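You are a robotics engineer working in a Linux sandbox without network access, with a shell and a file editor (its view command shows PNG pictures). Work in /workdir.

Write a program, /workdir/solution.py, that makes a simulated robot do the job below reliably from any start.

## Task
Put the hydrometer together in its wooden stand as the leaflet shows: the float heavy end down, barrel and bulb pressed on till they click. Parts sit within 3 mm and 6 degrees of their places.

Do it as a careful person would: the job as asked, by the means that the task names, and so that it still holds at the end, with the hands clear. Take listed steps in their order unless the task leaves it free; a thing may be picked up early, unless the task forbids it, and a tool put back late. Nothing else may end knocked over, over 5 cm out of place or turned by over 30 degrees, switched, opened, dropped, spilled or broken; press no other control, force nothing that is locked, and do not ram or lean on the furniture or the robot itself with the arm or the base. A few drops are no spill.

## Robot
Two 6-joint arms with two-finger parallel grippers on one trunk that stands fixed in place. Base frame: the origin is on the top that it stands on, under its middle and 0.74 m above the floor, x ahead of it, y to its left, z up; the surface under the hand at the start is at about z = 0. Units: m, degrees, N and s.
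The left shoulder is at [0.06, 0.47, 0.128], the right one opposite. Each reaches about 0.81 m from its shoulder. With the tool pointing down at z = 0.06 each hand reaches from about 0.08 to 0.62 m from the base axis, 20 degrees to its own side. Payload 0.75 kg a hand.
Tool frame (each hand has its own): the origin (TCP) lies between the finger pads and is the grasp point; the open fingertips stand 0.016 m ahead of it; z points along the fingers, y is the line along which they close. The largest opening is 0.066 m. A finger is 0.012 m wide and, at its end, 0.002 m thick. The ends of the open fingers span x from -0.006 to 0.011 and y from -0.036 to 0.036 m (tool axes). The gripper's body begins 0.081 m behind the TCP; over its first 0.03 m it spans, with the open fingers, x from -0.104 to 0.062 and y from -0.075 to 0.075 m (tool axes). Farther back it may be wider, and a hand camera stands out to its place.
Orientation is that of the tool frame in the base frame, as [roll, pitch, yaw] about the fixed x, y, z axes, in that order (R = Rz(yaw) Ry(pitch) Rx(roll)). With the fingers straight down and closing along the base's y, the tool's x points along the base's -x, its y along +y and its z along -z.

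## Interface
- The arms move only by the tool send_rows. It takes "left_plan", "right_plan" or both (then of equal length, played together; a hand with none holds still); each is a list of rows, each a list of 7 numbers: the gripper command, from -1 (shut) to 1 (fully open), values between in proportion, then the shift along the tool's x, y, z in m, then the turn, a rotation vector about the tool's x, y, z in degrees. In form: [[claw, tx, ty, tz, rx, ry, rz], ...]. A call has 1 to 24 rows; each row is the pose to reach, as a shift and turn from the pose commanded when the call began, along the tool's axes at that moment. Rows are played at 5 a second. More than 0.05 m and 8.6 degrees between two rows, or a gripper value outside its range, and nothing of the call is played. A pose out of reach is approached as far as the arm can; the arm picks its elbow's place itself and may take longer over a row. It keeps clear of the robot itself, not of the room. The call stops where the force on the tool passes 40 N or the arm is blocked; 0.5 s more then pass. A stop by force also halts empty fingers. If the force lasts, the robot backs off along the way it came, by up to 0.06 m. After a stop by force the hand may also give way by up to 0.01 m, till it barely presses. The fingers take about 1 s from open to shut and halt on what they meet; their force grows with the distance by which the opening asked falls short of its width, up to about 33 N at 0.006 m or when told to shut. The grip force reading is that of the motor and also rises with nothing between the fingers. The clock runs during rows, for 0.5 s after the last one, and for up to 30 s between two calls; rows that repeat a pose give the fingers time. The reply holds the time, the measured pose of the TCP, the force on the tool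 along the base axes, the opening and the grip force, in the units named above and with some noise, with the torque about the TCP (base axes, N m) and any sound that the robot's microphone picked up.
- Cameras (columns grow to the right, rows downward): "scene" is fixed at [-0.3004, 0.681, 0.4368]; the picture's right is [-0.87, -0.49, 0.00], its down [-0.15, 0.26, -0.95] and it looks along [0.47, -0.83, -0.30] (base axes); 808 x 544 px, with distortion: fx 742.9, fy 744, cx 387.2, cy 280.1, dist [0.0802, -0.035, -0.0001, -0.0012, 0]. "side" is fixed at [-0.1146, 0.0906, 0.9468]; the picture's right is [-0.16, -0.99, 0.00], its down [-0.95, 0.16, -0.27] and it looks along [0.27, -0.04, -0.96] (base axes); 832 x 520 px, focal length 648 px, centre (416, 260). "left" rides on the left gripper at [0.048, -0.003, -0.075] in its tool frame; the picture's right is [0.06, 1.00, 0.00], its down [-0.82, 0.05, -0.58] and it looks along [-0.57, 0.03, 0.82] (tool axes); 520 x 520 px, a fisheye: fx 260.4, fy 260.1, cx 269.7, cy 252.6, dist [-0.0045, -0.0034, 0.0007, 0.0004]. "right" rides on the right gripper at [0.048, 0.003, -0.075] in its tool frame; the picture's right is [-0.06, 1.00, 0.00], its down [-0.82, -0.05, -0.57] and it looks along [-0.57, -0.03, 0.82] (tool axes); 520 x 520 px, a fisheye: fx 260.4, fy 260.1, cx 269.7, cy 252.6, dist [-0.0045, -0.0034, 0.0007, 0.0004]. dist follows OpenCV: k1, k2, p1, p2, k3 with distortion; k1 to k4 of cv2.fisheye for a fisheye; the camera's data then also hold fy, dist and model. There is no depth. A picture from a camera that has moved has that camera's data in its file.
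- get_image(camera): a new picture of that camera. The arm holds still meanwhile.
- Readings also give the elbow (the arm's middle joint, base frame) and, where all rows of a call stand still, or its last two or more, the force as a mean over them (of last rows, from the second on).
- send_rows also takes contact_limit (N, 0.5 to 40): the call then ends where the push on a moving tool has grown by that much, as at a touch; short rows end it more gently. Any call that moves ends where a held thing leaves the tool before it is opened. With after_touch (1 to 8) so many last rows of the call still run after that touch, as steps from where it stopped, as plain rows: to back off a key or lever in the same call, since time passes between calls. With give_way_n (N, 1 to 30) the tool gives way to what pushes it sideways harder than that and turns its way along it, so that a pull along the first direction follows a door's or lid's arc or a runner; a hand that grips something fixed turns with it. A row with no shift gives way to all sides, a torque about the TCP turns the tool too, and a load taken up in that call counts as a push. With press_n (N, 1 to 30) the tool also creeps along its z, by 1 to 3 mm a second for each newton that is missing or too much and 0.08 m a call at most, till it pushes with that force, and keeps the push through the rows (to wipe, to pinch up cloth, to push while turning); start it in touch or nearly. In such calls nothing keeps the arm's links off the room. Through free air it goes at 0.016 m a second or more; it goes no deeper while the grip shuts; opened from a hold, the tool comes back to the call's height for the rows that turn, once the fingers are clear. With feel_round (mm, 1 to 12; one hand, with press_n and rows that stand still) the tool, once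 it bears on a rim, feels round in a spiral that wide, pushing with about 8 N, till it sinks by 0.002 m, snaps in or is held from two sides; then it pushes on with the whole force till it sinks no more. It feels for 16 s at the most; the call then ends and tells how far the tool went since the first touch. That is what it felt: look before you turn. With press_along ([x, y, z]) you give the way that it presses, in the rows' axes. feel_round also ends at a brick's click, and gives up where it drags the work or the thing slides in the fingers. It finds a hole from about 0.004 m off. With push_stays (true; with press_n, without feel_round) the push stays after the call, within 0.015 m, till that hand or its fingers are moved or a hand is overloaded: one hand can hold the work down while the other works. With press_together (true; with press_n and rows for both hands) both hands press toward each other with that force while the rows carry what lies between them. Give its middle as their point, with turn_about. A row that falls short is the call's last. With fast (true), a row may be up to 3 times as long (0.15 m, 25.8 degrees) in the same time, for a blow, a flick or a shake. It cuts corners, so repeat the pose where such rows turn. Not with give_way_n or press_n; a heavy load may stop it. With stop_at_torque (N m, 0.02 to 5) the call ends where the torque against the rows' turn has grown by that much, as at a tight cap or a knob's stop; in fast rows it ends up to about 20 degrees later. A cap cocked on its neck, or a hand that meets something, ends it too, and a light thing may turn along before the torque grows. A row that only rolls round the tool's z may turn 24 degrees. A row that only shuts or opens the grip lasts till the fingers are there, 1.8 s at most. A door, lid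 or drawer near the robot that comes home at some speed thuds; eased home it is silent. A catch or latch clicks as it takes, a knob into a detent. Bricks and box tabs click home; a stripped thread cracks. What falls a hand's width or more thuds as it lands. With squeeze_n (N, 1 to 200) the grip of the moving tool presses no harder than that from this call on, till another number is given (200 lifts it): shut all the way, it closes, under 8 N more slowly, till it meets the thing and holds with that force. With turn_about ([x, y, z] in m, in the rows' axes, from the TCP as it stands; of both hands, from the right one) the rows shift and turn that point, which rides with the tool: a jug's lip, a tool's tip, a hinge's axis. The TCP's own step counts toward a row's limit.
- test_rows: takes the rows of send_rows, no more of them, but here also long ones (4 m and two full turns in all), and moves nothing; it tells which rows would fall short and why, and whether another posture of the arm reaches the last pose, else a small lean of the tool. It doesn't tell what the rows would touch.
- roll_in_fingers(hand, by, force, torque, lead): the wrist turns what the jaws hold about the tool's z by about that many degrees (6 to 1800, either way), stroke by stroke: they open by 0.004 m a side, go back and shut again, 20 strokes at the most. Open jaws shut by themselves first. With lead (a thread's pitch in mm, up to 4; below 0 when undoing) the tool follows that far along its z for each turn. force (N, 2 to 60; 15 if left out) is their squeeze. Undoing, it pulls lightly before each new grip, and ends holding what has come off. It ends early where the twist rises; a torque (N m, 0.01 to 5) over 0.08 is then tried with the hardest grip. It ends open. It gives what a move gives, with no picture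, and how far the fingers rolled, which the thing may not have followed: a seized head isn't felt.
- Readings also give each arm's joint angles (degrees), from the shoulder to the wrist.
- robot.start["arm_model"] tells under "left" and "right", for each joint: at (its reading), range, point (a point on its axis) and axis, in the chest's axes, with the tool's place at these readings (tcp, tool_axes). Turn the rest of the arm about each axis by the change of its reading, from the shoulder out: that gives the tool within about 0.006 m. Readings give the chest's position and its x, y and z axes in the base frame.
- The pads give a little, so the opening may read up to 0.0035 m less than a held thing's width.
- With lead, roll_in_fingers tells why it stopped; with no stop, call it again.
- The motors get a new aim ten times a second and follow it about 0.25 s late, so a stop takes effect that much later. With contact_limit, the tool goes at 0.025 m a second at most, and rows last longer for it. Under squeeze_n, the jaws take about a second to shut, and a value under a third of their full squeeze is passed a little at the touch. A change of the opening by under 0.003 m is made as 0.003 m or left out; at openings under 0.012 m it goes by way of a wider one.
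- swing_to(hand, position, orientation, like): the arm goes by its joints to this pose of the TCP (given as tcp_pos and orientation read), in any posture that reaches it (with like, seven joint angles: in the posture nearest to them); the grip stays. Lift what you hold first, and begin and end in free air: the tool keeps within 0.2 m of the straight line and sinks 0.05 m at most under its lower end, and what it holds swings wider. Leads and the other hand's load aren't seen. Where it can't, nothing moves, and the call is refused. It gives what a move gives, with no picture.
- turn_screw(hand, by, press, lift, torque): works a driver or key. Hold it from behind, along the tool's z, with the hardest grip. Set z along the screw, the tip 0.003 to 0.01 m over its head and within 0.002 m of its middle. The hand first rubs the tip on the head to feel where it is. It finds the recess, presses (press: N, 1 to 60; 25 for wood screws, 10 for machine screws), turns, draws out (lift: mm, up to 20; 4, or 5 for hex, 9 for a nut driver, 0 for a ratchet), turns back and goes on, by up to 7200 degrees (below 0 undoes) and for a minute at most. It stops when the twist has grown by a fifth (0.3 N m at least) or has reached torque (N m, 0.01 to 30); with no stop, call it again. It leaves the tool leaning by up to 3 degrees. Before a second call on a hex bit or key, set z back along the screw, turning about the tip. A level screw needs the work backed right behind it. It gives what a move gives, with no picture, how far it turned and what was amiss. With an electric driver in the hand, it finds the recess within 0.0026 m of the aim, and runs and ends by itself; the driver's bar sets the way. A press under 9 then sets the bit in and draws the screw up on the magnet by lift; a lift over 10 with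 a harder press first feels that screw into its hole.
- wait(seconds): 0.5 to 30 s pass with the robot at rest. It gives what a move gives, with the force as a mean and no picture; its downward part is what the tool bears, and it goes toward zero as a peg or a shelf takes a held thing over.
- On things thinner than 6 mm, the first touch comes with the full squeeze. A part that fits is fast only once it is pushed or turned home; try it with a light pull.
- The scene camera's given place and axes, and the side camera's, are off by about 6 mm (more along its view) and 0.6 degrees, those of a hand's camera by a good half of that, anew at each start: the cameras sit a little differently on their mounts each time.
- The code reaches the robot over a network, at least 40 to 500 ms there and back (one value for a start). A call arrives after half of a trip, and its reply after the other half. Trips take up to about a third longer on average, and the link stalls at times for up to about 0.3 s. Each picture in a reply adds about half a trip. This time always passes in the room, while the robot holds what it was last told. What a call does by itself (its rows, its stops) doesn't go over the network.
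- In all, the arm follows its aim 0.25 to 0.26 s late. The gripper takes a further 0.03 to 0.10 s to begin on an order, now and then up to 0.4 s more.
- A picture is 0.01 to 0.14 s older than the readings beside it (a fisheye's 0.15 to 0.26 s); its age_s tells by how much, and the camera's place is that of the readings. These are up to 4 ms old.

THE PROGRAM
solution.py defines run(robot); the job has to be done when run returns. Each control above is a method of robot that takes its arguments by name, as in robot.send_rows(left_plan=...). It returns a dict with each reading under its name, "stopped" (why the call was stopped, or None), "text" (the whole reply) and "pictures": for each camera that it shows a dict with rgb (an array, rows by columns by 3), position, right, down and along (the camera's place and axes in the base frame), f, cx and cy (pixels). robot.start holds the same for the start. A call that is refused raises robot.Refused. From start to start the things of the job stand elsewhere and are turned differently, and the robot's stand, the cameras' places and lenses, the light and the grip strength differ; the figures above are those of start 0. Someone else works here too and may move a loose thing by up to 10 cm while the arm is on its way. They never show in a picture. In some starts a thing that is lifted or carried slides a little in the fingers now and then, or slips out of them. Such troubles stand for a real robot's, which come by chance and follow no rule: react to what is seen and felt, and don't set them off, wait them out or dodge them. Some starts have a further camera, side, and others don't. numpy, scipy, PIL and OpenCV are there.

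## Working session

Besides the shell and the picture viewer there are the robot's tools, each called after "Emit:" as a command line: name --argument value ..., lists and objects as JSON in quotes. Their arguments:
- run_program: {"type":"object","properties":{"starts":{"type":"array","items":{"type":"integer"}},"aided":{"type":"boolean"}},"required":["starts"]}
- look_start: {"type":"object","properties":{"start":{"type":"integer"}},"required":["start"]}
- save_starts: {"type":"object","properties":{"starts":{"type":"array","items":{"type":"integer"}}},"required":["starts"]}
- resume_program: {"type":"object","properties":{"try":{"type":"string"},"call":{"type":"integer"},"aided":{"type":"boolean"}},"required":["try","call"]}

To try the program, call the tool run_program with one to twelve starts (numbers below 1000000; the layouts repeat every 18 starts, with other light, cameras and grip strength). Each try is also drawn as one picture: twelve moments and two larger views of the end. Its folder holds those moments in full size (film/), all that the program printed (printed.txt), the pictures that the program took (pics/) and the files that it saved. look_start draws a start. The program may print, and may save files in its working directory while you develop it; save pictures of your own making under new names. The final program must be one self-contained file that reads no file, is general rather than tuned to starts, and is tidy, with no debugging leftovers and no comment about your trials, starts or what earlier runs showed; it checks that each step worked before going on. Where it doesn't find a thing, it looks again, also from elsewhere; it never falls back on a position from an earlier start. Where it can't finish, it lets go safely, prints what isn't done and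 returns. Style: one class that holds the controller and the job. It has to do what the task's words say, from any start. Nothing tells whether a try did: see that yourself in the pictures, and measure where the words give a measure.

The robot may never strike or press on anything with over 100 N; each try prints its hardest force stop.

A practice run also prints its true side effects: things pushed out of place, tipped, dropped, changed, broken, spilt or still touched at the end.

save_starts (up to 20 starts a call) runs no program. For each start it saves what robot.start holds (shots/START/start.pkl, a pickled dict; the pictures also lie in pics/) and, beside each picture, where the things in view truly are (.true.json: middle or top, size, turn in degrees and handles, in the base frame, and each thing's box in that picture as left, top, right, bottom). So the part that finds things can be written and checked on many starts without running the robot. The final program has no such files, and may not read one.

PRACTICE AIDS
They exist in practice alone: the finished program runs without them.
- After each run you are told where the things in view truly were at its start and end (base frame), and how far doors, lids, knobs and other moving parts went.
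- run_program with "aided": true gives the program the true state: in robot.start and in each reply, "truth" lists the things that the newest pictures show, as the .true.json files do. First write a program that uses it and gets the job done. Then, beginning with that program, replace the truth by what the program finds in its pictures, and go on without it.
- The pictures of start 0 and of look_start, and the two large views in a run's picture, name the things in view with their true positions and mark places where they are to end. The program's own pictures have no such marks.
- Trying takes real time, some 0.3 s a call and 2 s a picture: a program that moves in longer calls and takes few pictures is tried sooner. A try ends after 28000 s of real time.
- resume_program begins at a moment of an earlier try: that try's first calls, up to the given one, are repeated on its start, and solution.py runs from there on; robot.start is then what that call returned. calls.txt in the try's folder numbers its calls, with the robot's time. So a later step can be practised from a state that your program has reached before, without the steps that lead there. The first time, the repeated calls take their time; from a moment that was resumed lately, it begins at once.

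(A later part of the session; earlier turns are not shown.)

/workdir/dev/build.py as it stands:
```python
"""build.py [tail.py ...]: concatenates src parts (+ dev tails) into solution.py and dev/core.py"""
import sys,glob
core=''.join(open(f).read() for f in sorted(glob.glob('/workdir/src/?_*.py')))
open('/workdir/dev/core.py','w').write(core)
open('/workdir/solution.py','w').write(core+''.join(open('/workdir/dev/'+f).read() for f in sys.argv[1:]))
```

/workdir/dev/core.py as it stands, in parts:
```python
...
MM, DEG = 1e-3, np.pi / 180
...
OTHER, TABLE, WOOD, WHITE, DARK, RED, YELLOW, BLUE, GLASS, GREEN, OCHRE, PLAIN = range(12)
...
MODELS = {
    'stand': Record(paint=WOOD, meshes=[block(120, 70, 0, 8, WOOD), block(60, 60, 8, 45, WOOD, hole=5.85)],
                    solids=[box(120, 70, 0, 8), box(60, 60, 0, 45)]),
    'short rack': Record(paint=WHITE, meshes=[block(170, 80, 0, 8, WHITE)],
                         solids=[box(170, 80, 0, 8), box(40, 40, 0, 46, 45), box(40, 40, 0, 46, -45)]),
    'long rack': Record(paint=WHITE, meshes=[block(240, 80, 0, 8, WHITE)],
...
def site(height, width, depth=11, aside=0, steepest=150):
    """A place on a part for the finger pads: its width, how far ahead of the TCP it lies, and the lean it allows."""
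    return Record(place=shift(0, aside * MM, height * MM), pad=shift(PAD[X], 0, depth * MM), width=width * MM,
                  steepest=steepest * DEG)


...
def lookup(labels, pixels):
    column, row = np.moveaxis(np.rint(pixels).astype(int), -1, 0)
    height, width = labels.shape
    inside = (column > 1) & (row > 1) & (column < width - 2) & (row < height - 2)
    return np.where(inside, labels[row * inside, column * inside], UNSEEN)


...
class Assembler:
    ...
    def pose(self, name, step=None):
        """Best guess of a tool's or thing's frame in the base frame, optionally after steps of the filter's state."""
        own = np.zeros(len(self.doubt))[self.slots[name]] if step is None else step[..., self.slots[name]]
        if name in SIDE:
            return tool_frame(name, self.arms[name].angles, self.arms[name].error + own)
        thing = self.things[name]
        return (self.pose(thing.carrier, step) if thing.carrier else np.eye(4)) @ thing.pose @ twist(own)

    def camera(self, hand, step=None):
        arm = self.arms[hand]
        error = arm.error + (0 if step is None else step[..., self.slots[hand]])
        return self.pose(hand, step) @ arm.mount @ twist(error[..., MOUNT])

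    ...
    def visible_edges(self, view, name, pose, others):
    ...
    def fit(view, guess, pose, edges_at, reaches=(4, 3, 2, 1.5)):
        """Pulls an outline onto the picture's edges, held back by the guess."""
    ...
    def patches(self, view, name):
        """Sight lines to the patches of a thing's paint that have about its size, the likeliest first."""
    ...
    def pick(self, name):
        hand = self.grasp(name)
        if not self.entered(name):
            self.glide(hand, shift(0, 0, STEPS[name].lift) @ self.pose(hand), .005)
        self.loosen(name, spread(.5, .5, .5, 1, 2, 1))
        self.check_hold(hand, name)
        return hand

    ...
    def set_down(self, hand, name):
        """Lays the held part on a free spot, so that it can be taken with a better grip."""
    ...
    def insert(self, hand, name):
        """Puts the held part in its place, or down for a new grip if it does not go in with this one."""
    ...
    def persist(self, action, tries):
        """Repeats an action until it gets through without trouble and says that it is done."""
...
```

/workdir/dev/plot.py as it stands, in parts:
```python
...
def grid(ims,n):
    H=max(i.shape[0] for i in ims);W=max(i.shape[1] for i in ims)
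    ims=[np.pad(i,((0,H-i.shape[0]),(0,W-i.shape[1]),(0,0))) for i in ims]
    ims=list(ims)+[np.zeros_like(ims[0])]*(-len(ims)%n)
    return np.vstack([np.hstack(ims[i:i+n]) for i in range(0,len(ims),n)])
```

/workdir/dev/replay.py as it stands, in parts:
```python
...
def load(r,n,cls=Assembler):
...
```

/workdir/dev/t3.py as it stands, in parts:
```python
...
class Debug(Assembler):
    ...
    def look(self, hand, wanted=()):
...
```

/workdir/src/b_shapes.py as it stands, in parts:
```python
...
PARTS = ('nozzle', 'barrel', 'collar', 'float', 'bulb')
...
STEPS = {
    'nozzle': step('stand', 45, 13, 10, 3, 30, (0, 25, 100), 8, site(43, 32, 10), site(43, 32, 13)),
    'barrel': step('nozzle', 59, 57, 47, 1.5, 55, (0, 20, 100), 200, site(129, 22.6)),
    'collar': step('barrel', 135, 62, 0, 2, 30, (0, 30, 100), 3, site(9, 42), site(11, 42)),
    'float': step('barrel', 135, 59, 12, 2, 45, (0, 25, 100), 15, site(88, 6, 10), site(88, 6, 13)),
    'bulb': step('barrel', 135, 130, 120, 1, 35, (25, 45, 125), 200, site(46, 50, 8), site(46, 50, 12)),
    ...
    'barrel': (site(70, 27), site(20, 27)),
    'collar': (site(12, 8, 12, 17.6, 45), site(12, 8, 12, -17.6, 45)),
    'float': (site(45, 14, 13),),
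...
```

View /workdir/v/a.png

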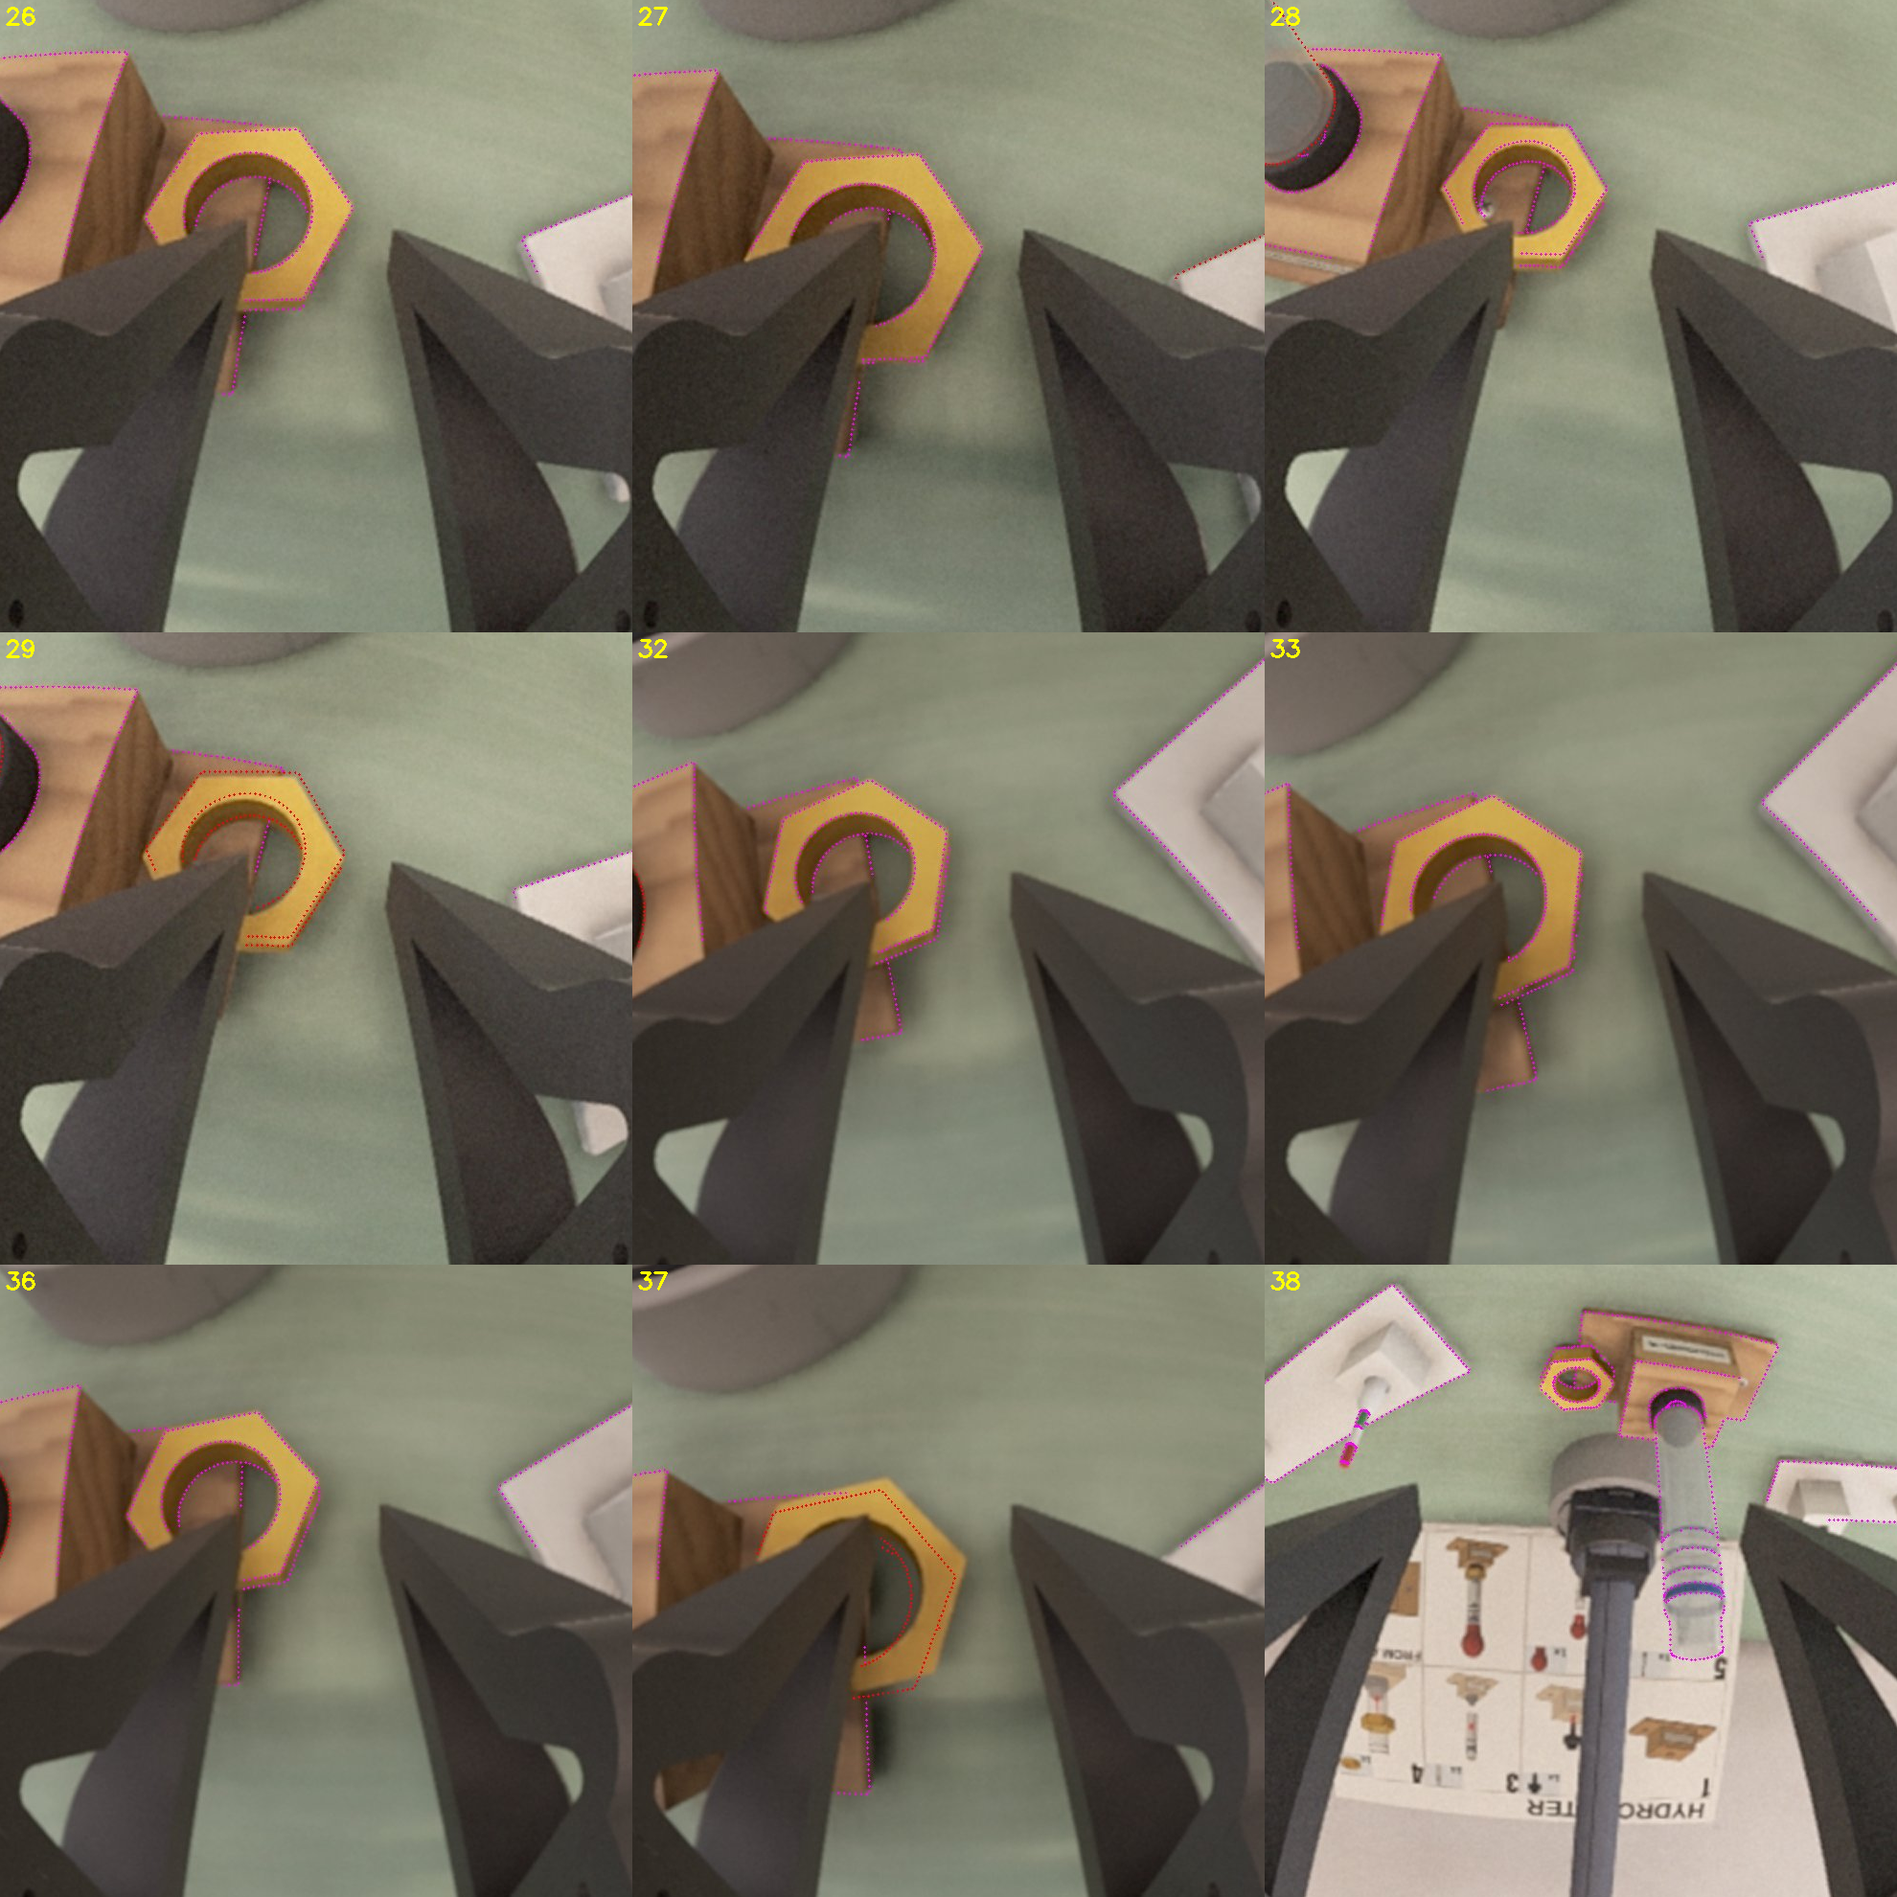

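View /workdir/v/b.png

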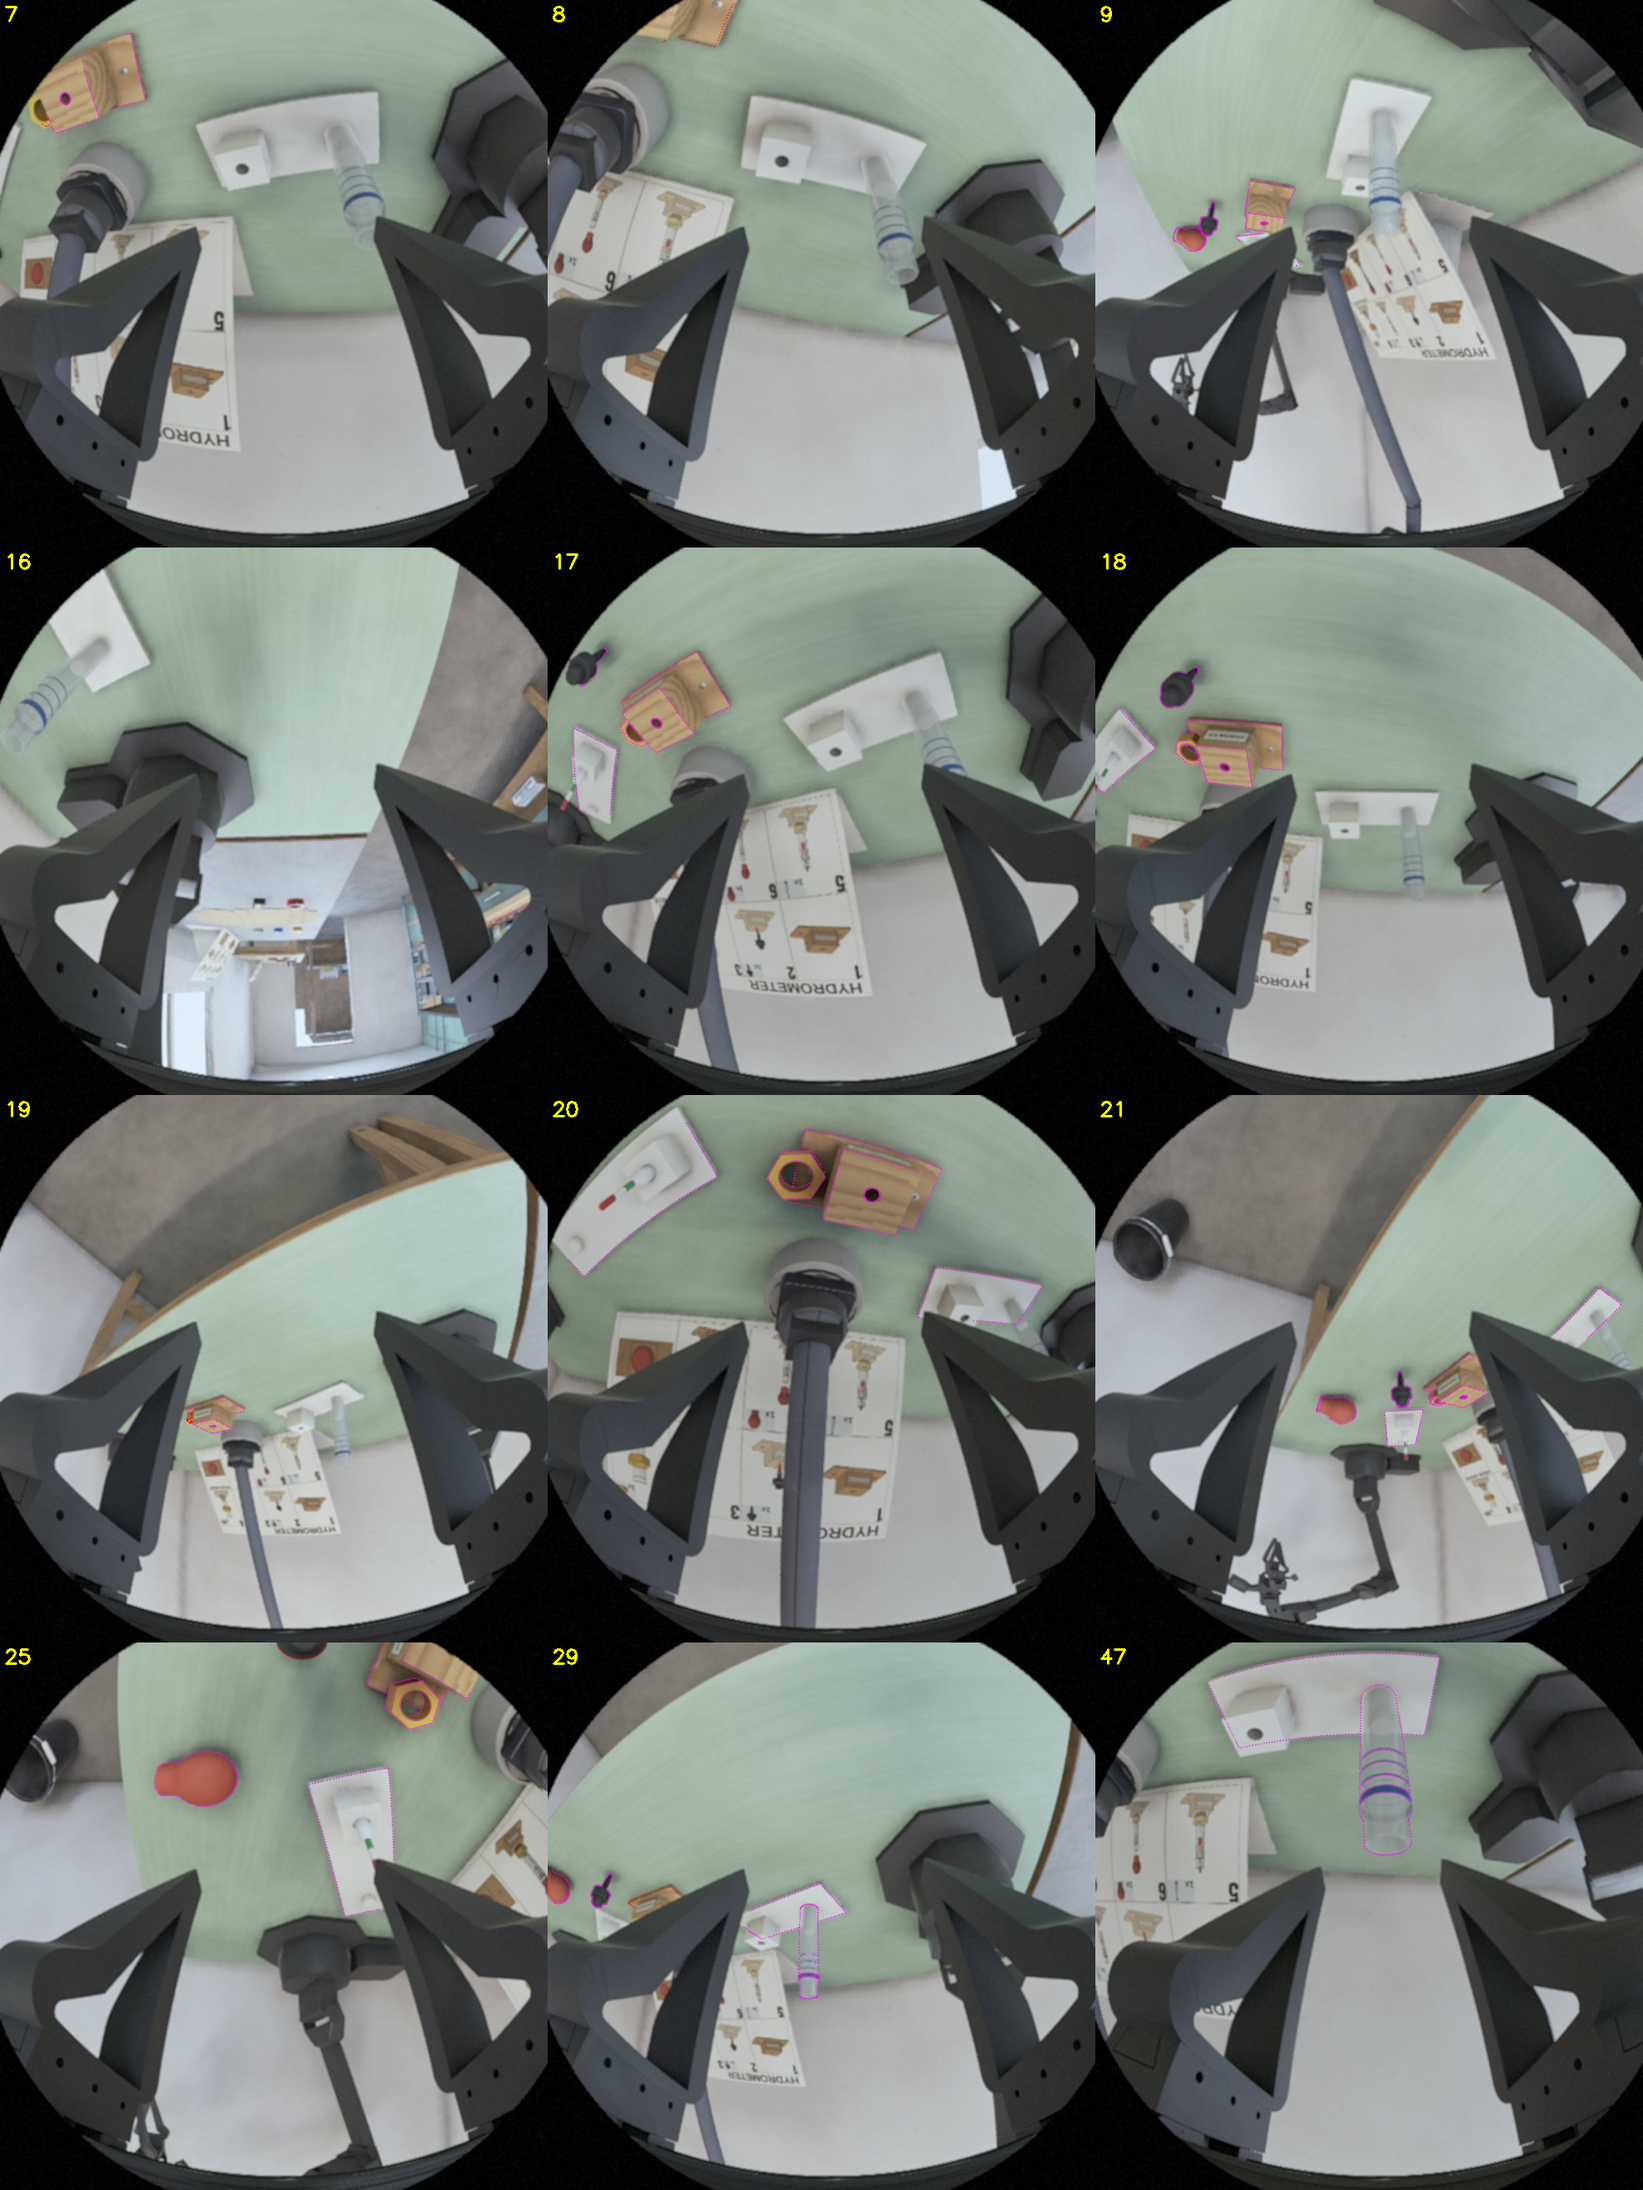

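```bash
cd /workdir && cat dev/replay.py; cat > solution.py <<'EOF'
def run(robot):
    print('stopped:', robot.start.get('stopped'))
    print({key: robot.start[key] for key in robot.start if key.endswith(('width', 'contact_force', 'finger_force'))})
EOF
cd dev && python - <<'EOF'
import glob,pickle,sys
sys.path.insert(0,'.')
from core import *
for d in sorted(glob.glob('/workdir/runs/06[37]_*')):
    for f in sorted(glob.glob(d+'/look*.pkl')):
        p=pickle.load(open(f,'rb')); things,arms,doubt,done=pickle.loads(p['before'])
        c=things.get('collar')
        if c and c.carrier in arms and arms[c.carrier].site.width<.01:
            a=arms[c.carrier]; print(d[-12:],f[-6:-4],'shut %.1f now %.1f sq %.1f'%(a.shut*1e3,a.opening*1e3,a.squeeze), (c.pose[:3,3]*1e3).round(1))
EOF
```

```text
"""helpers to replay a saved look"""
import sys,glob,pickle,os
from core import *
import vis
np.set_printoptions(precision=1, suppress=True, linewidth=200)
def folder(r): 
    a=r.split(':'); return glob.glob('/workdir/runs/%03d_start%s'%(int(a[0]),a[1] if len(a)>1 else '*'))[0]
def count(r): return len(glob.glob(folder(r)+'/look*.pkl'))
START=vis.load(0)
def load(r,n,cls=Assembler):
    d=pickle.load(open(folder(r)+'/look%02d.pkl'%n,'rb'))
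    A=cls(Record(start=START,get_image=lambda camera:{'pictures':{camera:d['picture']}}))
    A.things,A.arms,A.doubt,A.done=pickle.loads(d['before'])
    for h,a in A.arms.items():
        if not hasattr(a,'mount'): a.mount=camera_frame(dict(right=[.0598 * SIDE[h], .9982, 0], down=[-.8165, .049 * SIDE[h], -.5752], along=[-.5742, .0343 * SIDE[h], .818], position=[.048, -.003 * SIDE[h], -.075]))
        if not hasattr(a,'squeeze'): a.squeeze=33 if A.held(d['hand']) in SNAPPING else 5
        if A.held(h) and not hasattr(a,'site'): a.site=STEPS[A.held(h)].sites[0]
    return A,d
def overlay(A,v):
    im = cv2.resize((255 * (v.picture['rgb'][:, :, ::-1] / 255.) ** .7).astype(np.uint8), None, fx=2, fy=2, interpolation=cv2.INTER_CUBIC)
    for n in A.things:
        if n == 'leaflet': continue
        e = A.visible_edges(v, n, A.expected(v.hand, n).pose, A.others(v, n))
        for u in e.pixels[e.shown]: cv2.circle(im, tuple(int(a * 16) for a in (u + .5) * 2 - .5), 14, (255, 0, 255) if getattr(v,'seen',{n:1})[n] else (0, 0, 255), -1, shift=4)
    return im
063_start272 37 shut 7.0 now 7.0 sq 5.8 [ -6.3 -17.6  20.7]
063_start272 38 shut 7.0 now 7.0 sq 5.4 [ -2.9 -19.9  15.1]
067_start308 40 shut 8.9 now 8.9 sq 13.7 [ -5.6 -17.6  19.4]
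067_start308 41 shut 8.9 now 8.7 sq 13.4 [ -4.8 -16.3  20.1]
067_start380 28 shut 8.3 now 8.3 sq 13.5 [ -5.9 -17.6  19.7]
067_start380 29 shut 8.3 now 8.3 sq 13.6 [ -4.4 -16.4  18.9]
067_start398 28 shut 9.6 now 9.6 sq 13.7 [ -5.7 -17.6  18.4]
067_start398 29 shut 9.6 now 9.3 sq 13.7 [ -4.2 -16.4  17.5]
067_start452 42 shut 8.6 now 7.6 sq 8.8 [-10.7 -17.6  15.5]
067_start452 43 shut 8.6 now 7.6 sq 8.5 [ -6.2 -16.6  18.8]
067_start470 28 shut 9.3 now 9.1 sq 10.9 [ -6.6 -17.6  19.6]
067_start470 29 shut 9.3 now 9.1 sq 10.5 [ -5.3 -16.4  18.8]
067_start488 32 shut 7.9 now 7.9 sq 19.5 [ 11.1 -17.6  19.7]
067_start488 33 shut 7.9 now 7.7 sq 19.3 [ 11.6 -17.9  18.6]
```

Emit:
resume_program --try "067_start452" --call 123

```text
start 452: the program ran to its end; ended at 232 s after 0 calls; force stops 0; side effects: hy collar is still touched; picture: runs/068_start452/film.png
truly, at the start (base frame, m): rubber nozzle middle [0.217, 0.019, 0.03], turned 17.0 degrees; yellow collar middle [0.115, 0.038, 0.015], turned -49.0 degrees; striped float middle [0.119, 0.158, 0.056], turned 122.0 degrees; clear barrel middle [0.037, -0.259, 0.076], turned 101.0 degrees; red rubber bulb middle [0.273, 0.152, 0.023], turned 13.0 degrees; long drying rack middle [0.075, 0.231, 0.02], turned 122.0 degrees; drying rack middle [0.028, -0.215, 0.025], turned 101.0 degrees
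truly, at the end (base frame, m): rubber nozzle middle [0.12, -0.019, 0.04], turned 24.0 degrees; yellow collar middle [0.115, 0.04, 0.015], turned -44.0 degrees; striped float middle [0.119, 0.158, 0.056], turned 122.0 degrees; clear barrel middle [0.12, -0.019, 0.125], turned 18.0 degrees; red rubber bulb middle [0.273, 0.152, 0.023], turned 13.0 degrees; long drying rack middle [0.075, 0.231, 0.02], turned 122.0 degrees; drying rack middle [0.028, -0.215, 0.025], turned 101.0 degrees; leaflet middle [-0.178, 0.062, 0.133], turned 92.0 degrees
stopped: None
{'left_contact_force': [-0.1, 3.2, 5.9], 'left_width': 0.0044, 'left_finger_force': 3.5, 'right_contact_force': [1.5, -0.6, -0.2], 'right_width': 0.0428, 'right_finger_force': 0.0}
```

```bash
cd /workdir && python dev/build.py t3.py && cd dev && cat > rk.py <<'EOF'
from replay import *
class D(Assembler):
    def convincing(self, view, name, fit, others):
        ok=super().convincing(view,name,fit,others)
        edges, paint = self.visible_edges(view, name, fit.pose, others), MODELS[name].paint
        in_sight = (edges.weights @ edges.shown) / (edges.weights @ (edges.shown | edges.covered) + 1)
        within = lookup(view.paints, edges.pixels - edges.normals * 2)[edges.shown & (edges.paints == paint)]
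        around = lookup(view.paints, edges.pixels + edges.normals * 6)[edges.shown & edges.bare]
        if fit.support>.5: print('    ',name,ok,'sup %.2f strain %.1f amount %.0f sight %.2f painted %.2f paper %.2f'%(fit.support,fit.strain,fit.amount,in_sight,(within==paint).mean(),(around==WHITE).sum()/(len(around)+15)),(self.camera(view.hand)@fit.pose)[:3,3]/MM)
        return ok
r=sys.argv[1]; ims=[]
for n in map(int,sys.argv[3:]):
    A,d=load(r,n,D); print('look',n,d['wanted'])
    v=A.look(d['hand'],[sys.argv[2]]); print('  ',v.seen[sys.argv[2]],len(A.patches(v,sys.argv[2])), A.arms[d['hand']].table)
    pal=np.array([[0,0,0],[60,160,60],[40,90,160],[255,255,255],[60,60,60],[0,0,255],[0,255,255],[255,0,0],[200,200,0],[0,255,0],[0,160,200],[99,99,99]]+[[80,0,80]]*244,np.uint8)
    ims.append(pal[v.paints])
from plot import grid
cv2.imwrite('/workdir/v/a.png',grid(ims,3))
EOF
python rk.py 67:416 'short rack' 4 5 7 8 9 17 && python rk.py 67:416 barrel 7 8 9 16 17 18
```

```text
look 4 ['stand', 'short rack', 'long rack', 'nozzle', 'collar', 'bulb']
     short rack True sup 0.67 strain 2.7 amount 98 sight 0.85 painted 1.00 paper 0.00 [  -0.9 -203.4    2.3]
     short rack True sup 0.67 strain 0.7 amount 98 sight 0.85 painted 1.00 paper 0.00 [  -0.9 -203.4    2. ]
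     short rack True sup 0.67 strain 12.6 amount 99 sight 0.85 painted 1.00 paper 0.00 [  -1.9 -203.     2.6]
   False 2 [134.4 156.2 135.2]
look 5 ['stand', 'short rack', 'long rack', 'nozzle', 'collar', 'bulb']
     short rack False sup 0.82 strain 2.9 amount 50 sight 0.46 painted 1.00 paper 0.01 [   5.1 -204.2    0.1]
     short rack False sup 0.82 strain 4.6 amount 50 sight 0.46 painted 1.00 paper 0.01 [   5.2 -204.1    0.2]
     short rack False sup 0.82 strain 9.1 amount 50 sight 0.46 painted 1.00 paper 0.00 [   4.9 -204.1    0. ]
   False 3 [117.5 136.6 116.9]
look 7 ['short rack', 'short rack']
     short rack True sup 0.65 strain 11.9 amount 151 sight 0.99 painted 1.00 paper 0.06 [   9.7 -204.8    0.9]
     short rack True sup 0.64 strain 0.9 amount 152 sight 0.99 painted 1.00 paper 0.04 [   9.4 -205.5    0.9]
     short rack True sup 0.65 strain 2.4 amount 152 sight 0.99 painted 1.00 paper 0.04 [   9.4 -205.5    0.9]
     short rack True sup 0.63 strain 7.3 amount 152 sight 0.99 painted 1.00 paper 0.04 [   9.4 -205.3    0.8]
   False 1 [114.5 135.  115.6]
look 8 ['short rack', 'short rack']
     short rack False sup 0.69 strain 0.9 amount 150 sight 0.99 painted 1.00 paper 0.10 [  10.9 -207.1    1. ]
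     short rack False sup 0.69 strain 2.5 amount 150 sight 0.99 painted 1.00 paper 0.10 [  10.9 -207.1    1. ]
     short rack False sup 0.69 strain 7.3 amount 150 sight 0.99 painted 1.00 paper 0.09 [  10.7 -207.1    1. ]
   False 1 [120.2 141.6 122.4]
look 9 ['short rack', 'short rack']
     short rack True sup 0.79 strain 1.0 amount 108 sight 0.99 painted 0.91 paper 0.06 [  12.5 -204.     0.7]
     short rack True sup 0.79 strain 2.3 amount 108 sight 0.99 painted 0.91 paper 0.05 [  12.4 -203.9    0.6]
     short rack True sup 0.81 strain 7.6 amount 109 sight 0.99 painted 0.91 paper 0.06 [  13.  -203.2    0.6]
   False 1 [135.5 157.4 135.6]
look 17 ['barrel', 'short rack']
     short rack False sup 0.78 strain 0.5 amount 139 sight 0.99 painted 1.00 paper 0.12 [  10.3 -205.2    0.3]
     short rack False sup 0.78 strain 2.1 amount 139 sight 0.99 painted 1.00 paper 0.12 [  10.3 -205.1    0.3]
     short rack False sup 0.77 strain 6.8 amount 139 sight 0.99 painted 1.00 paper 0.12 [  10.4 -205.     0.2]
   False 2 [108.6 128.1 109.9]
look 7 ['short rack', 'short rack']
     barrel False sup 0.86 strain 2.8 amount 53 sight 0.86 painted 0.60 paper 0.41 [  12.2 -253.5    0.6]
   False 2 [114.5 135.  115.6]
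look 8 ['short rack', 'short rack']
     barrel True sup 0.81 strain 1.8 amount 53 sight 0.99 painted 0.59 paper 0.27 [  10.5 -259.     0.4]
   True 3 [120.2 141.6 122.4]
look 9 ['short rack', 'short rack']
     barrel False sup 0.85 strain 11.2 amount 46 sight 0.99 painted 0.61 paper 0.68 [  15.4 -239.7    2.3]
     barrel False sup 0.85 strain 2.1 amount 47 sight 0.99 painted 0.61 paper 0.68 [  15.3 -239.6    2.3]
   False 2 [135.5 157.4 135.6]
look 16 ['barrel', 'short rack']
     barrel False sup 0.61 strain 0.9 amount 7 sight 0.20 painted 0.25 paper 0.00 [ 570.9 -591.    13.3]
     barrel False sup 0.90 strain 3.3 amount 52 sight 0.81 painted 0.51 paper 0.38 [  15.3 -248.8    1. ]
   False 2 [135.5 159.7 142.6]
look 17 ['barrel', 'short rack']
   False 1 [108.6 128.1 109.9]
look 18 ['barrel', 'short rack']
     barrel False sup 0.84 strain 0.4 amount 28 sight 0.99 painted 0.64 paper 0.40 [  -3.8 -258.3    0.2]
   False 1 [116.5 137.7 120.7]
```

View /workdir/v/a.png

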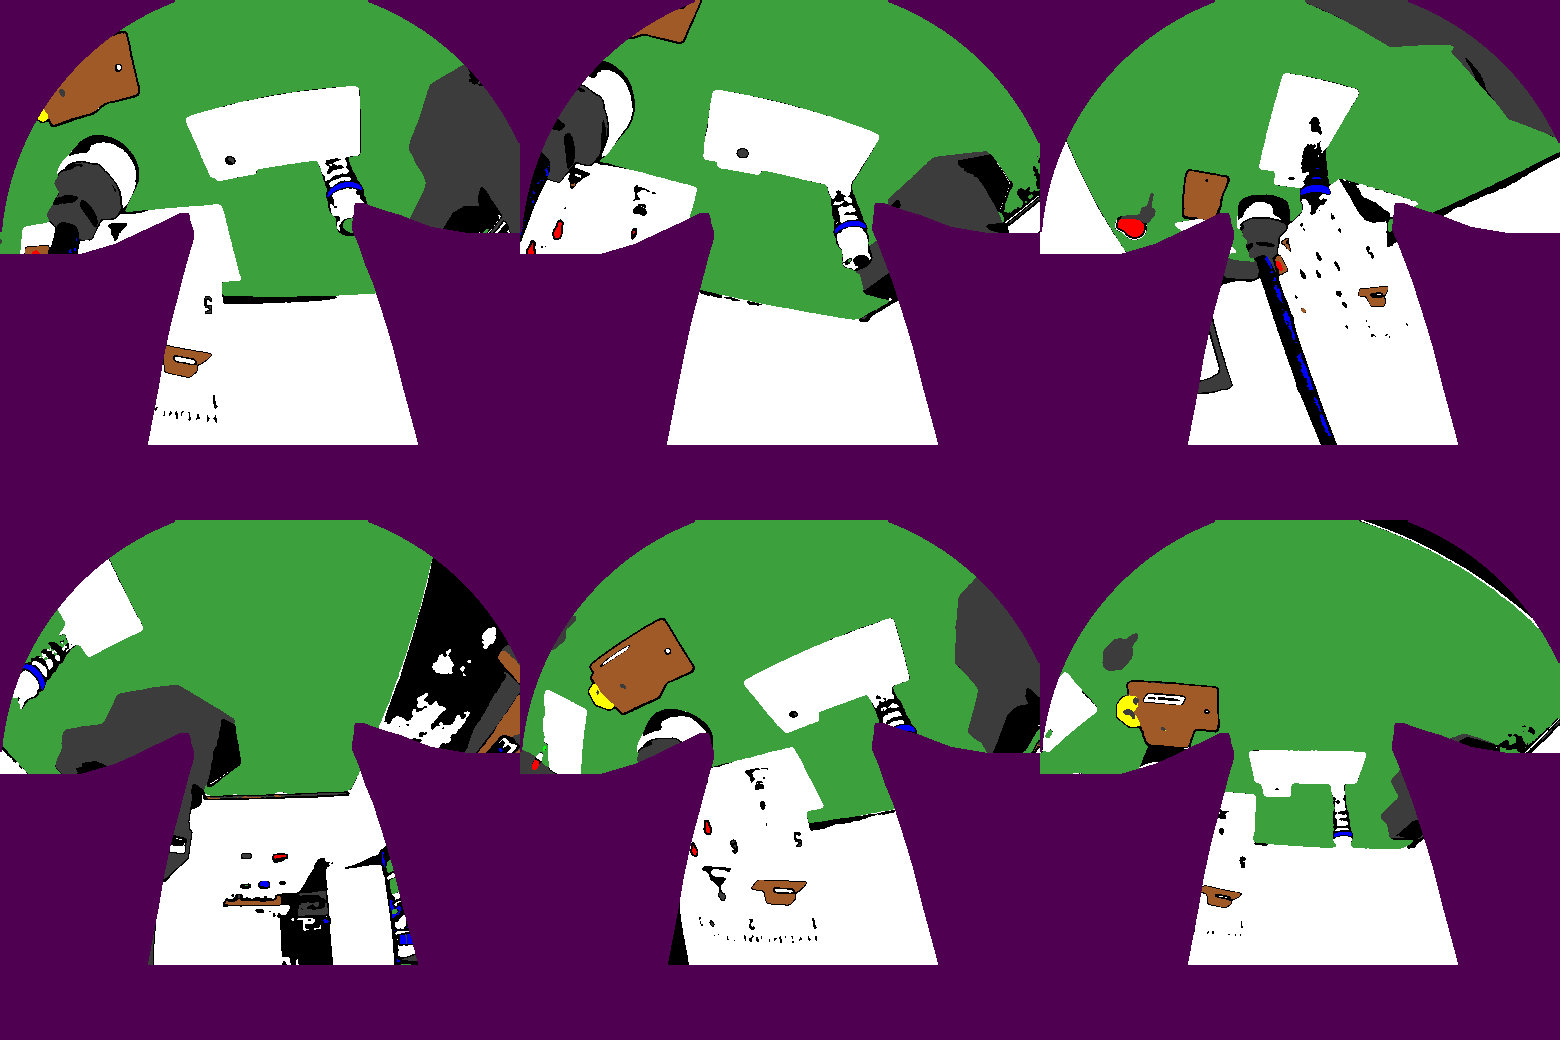

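```bash
cd /workdir && for f in runs/0{46,47,52,54,60,63,67}_*/log.txt; do n=$(awk '/> pick nozzle/{exit} /^ *L[0-9]/{c++} END{print c}' $f); s=$(echo $f | sed 's/.*start\([0-9]*\).*/\1/'); echo -n "$s($((s%18))):$n "; done | fold -w 200; echo; ls runs/0{52,54,60,63,67}_*/look01.pkl | wc -l; nproc
```

```text
191(11):8 192(12):8 193(13):8 194(14):8 195(15):8 196(16):9 197(17):8 198(0):8 199(1):8 200(2):8 201(3):8 202(4):8 203(5):8 204(6):8 205(7):8 206(8):8 211(13):8 212(14):8 213(15):8 214(16):9 215(17):8
 216(0):8 217(1):8 218(2):8 219(3):8 220(4):8 221(5):8 222(6):8 223(7):8 224(8):8 225(9):8 226(10):8 227(11):8 228(12):8 229(13):8 230(14):8 231(15):8 232(16):9 233(17):8 234(0):8 247(13):8 248(14):8 
249(15):8 250(16):9 251(17):8 252(0):8 266(14):8 269(17):8 271(1):8 272(2):10 290(2):8 308(2):8 326(2):8 344(2):8 362(2):8 380(2):8 398(2):8 416(2):30 434(2):8 452(2):8 470(2):8 488(2):8 
46
2
```

```bash
cd /workdir && cp -r src backups/src_run062 && sed -i "s/'collar': (site(12, 8, 12, 17.6, 45), site(12, 8, 12, -17.6, 45)),/'collar': (site(15, 8, 7, 16.5, 45), site(15, 8, 7, -16.5, 45)),/" src/b_shapes.py && grep -n "site(15, 8" src/*.py && cat > dev/t17.py <<'EOF'


def wall_work(self):
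    """survey, nozzle, barrel, then the collar by its wall only: first where it lies, then from the table"""
    self.persist(self.survey, 2)
    for name in PARTS[:2]:
        self.persist(partial(self.mount, name), 5)
    plain = type(self).choose_grip

    def once():
        sites = STEPS['collar'].sites
        STEPS['collar'].sites = ()
        try:
            hand = self.pick('collar')
        finally:
            STEPS['collar'].sites = sites
        arm = self.arms[hand]
        print('wall grip: %.1f mm %.1f N' % (arm.opening / MM, arm.squeeze), self.things['collar'].pose[:3, 3] / MM)
        self.set_down(hand, 'collar')
        return True
    for _ in range(2):
        self.persist(once, 4)


Debug.work = wall_work
EOF
python dev/build.py t3.py t17.py
```

```text
src/b_shapes.py:181:    'collar': (site(15, 8, 7, 16.5, 45), site(15, 8, 7, -16.5, 45)),
```

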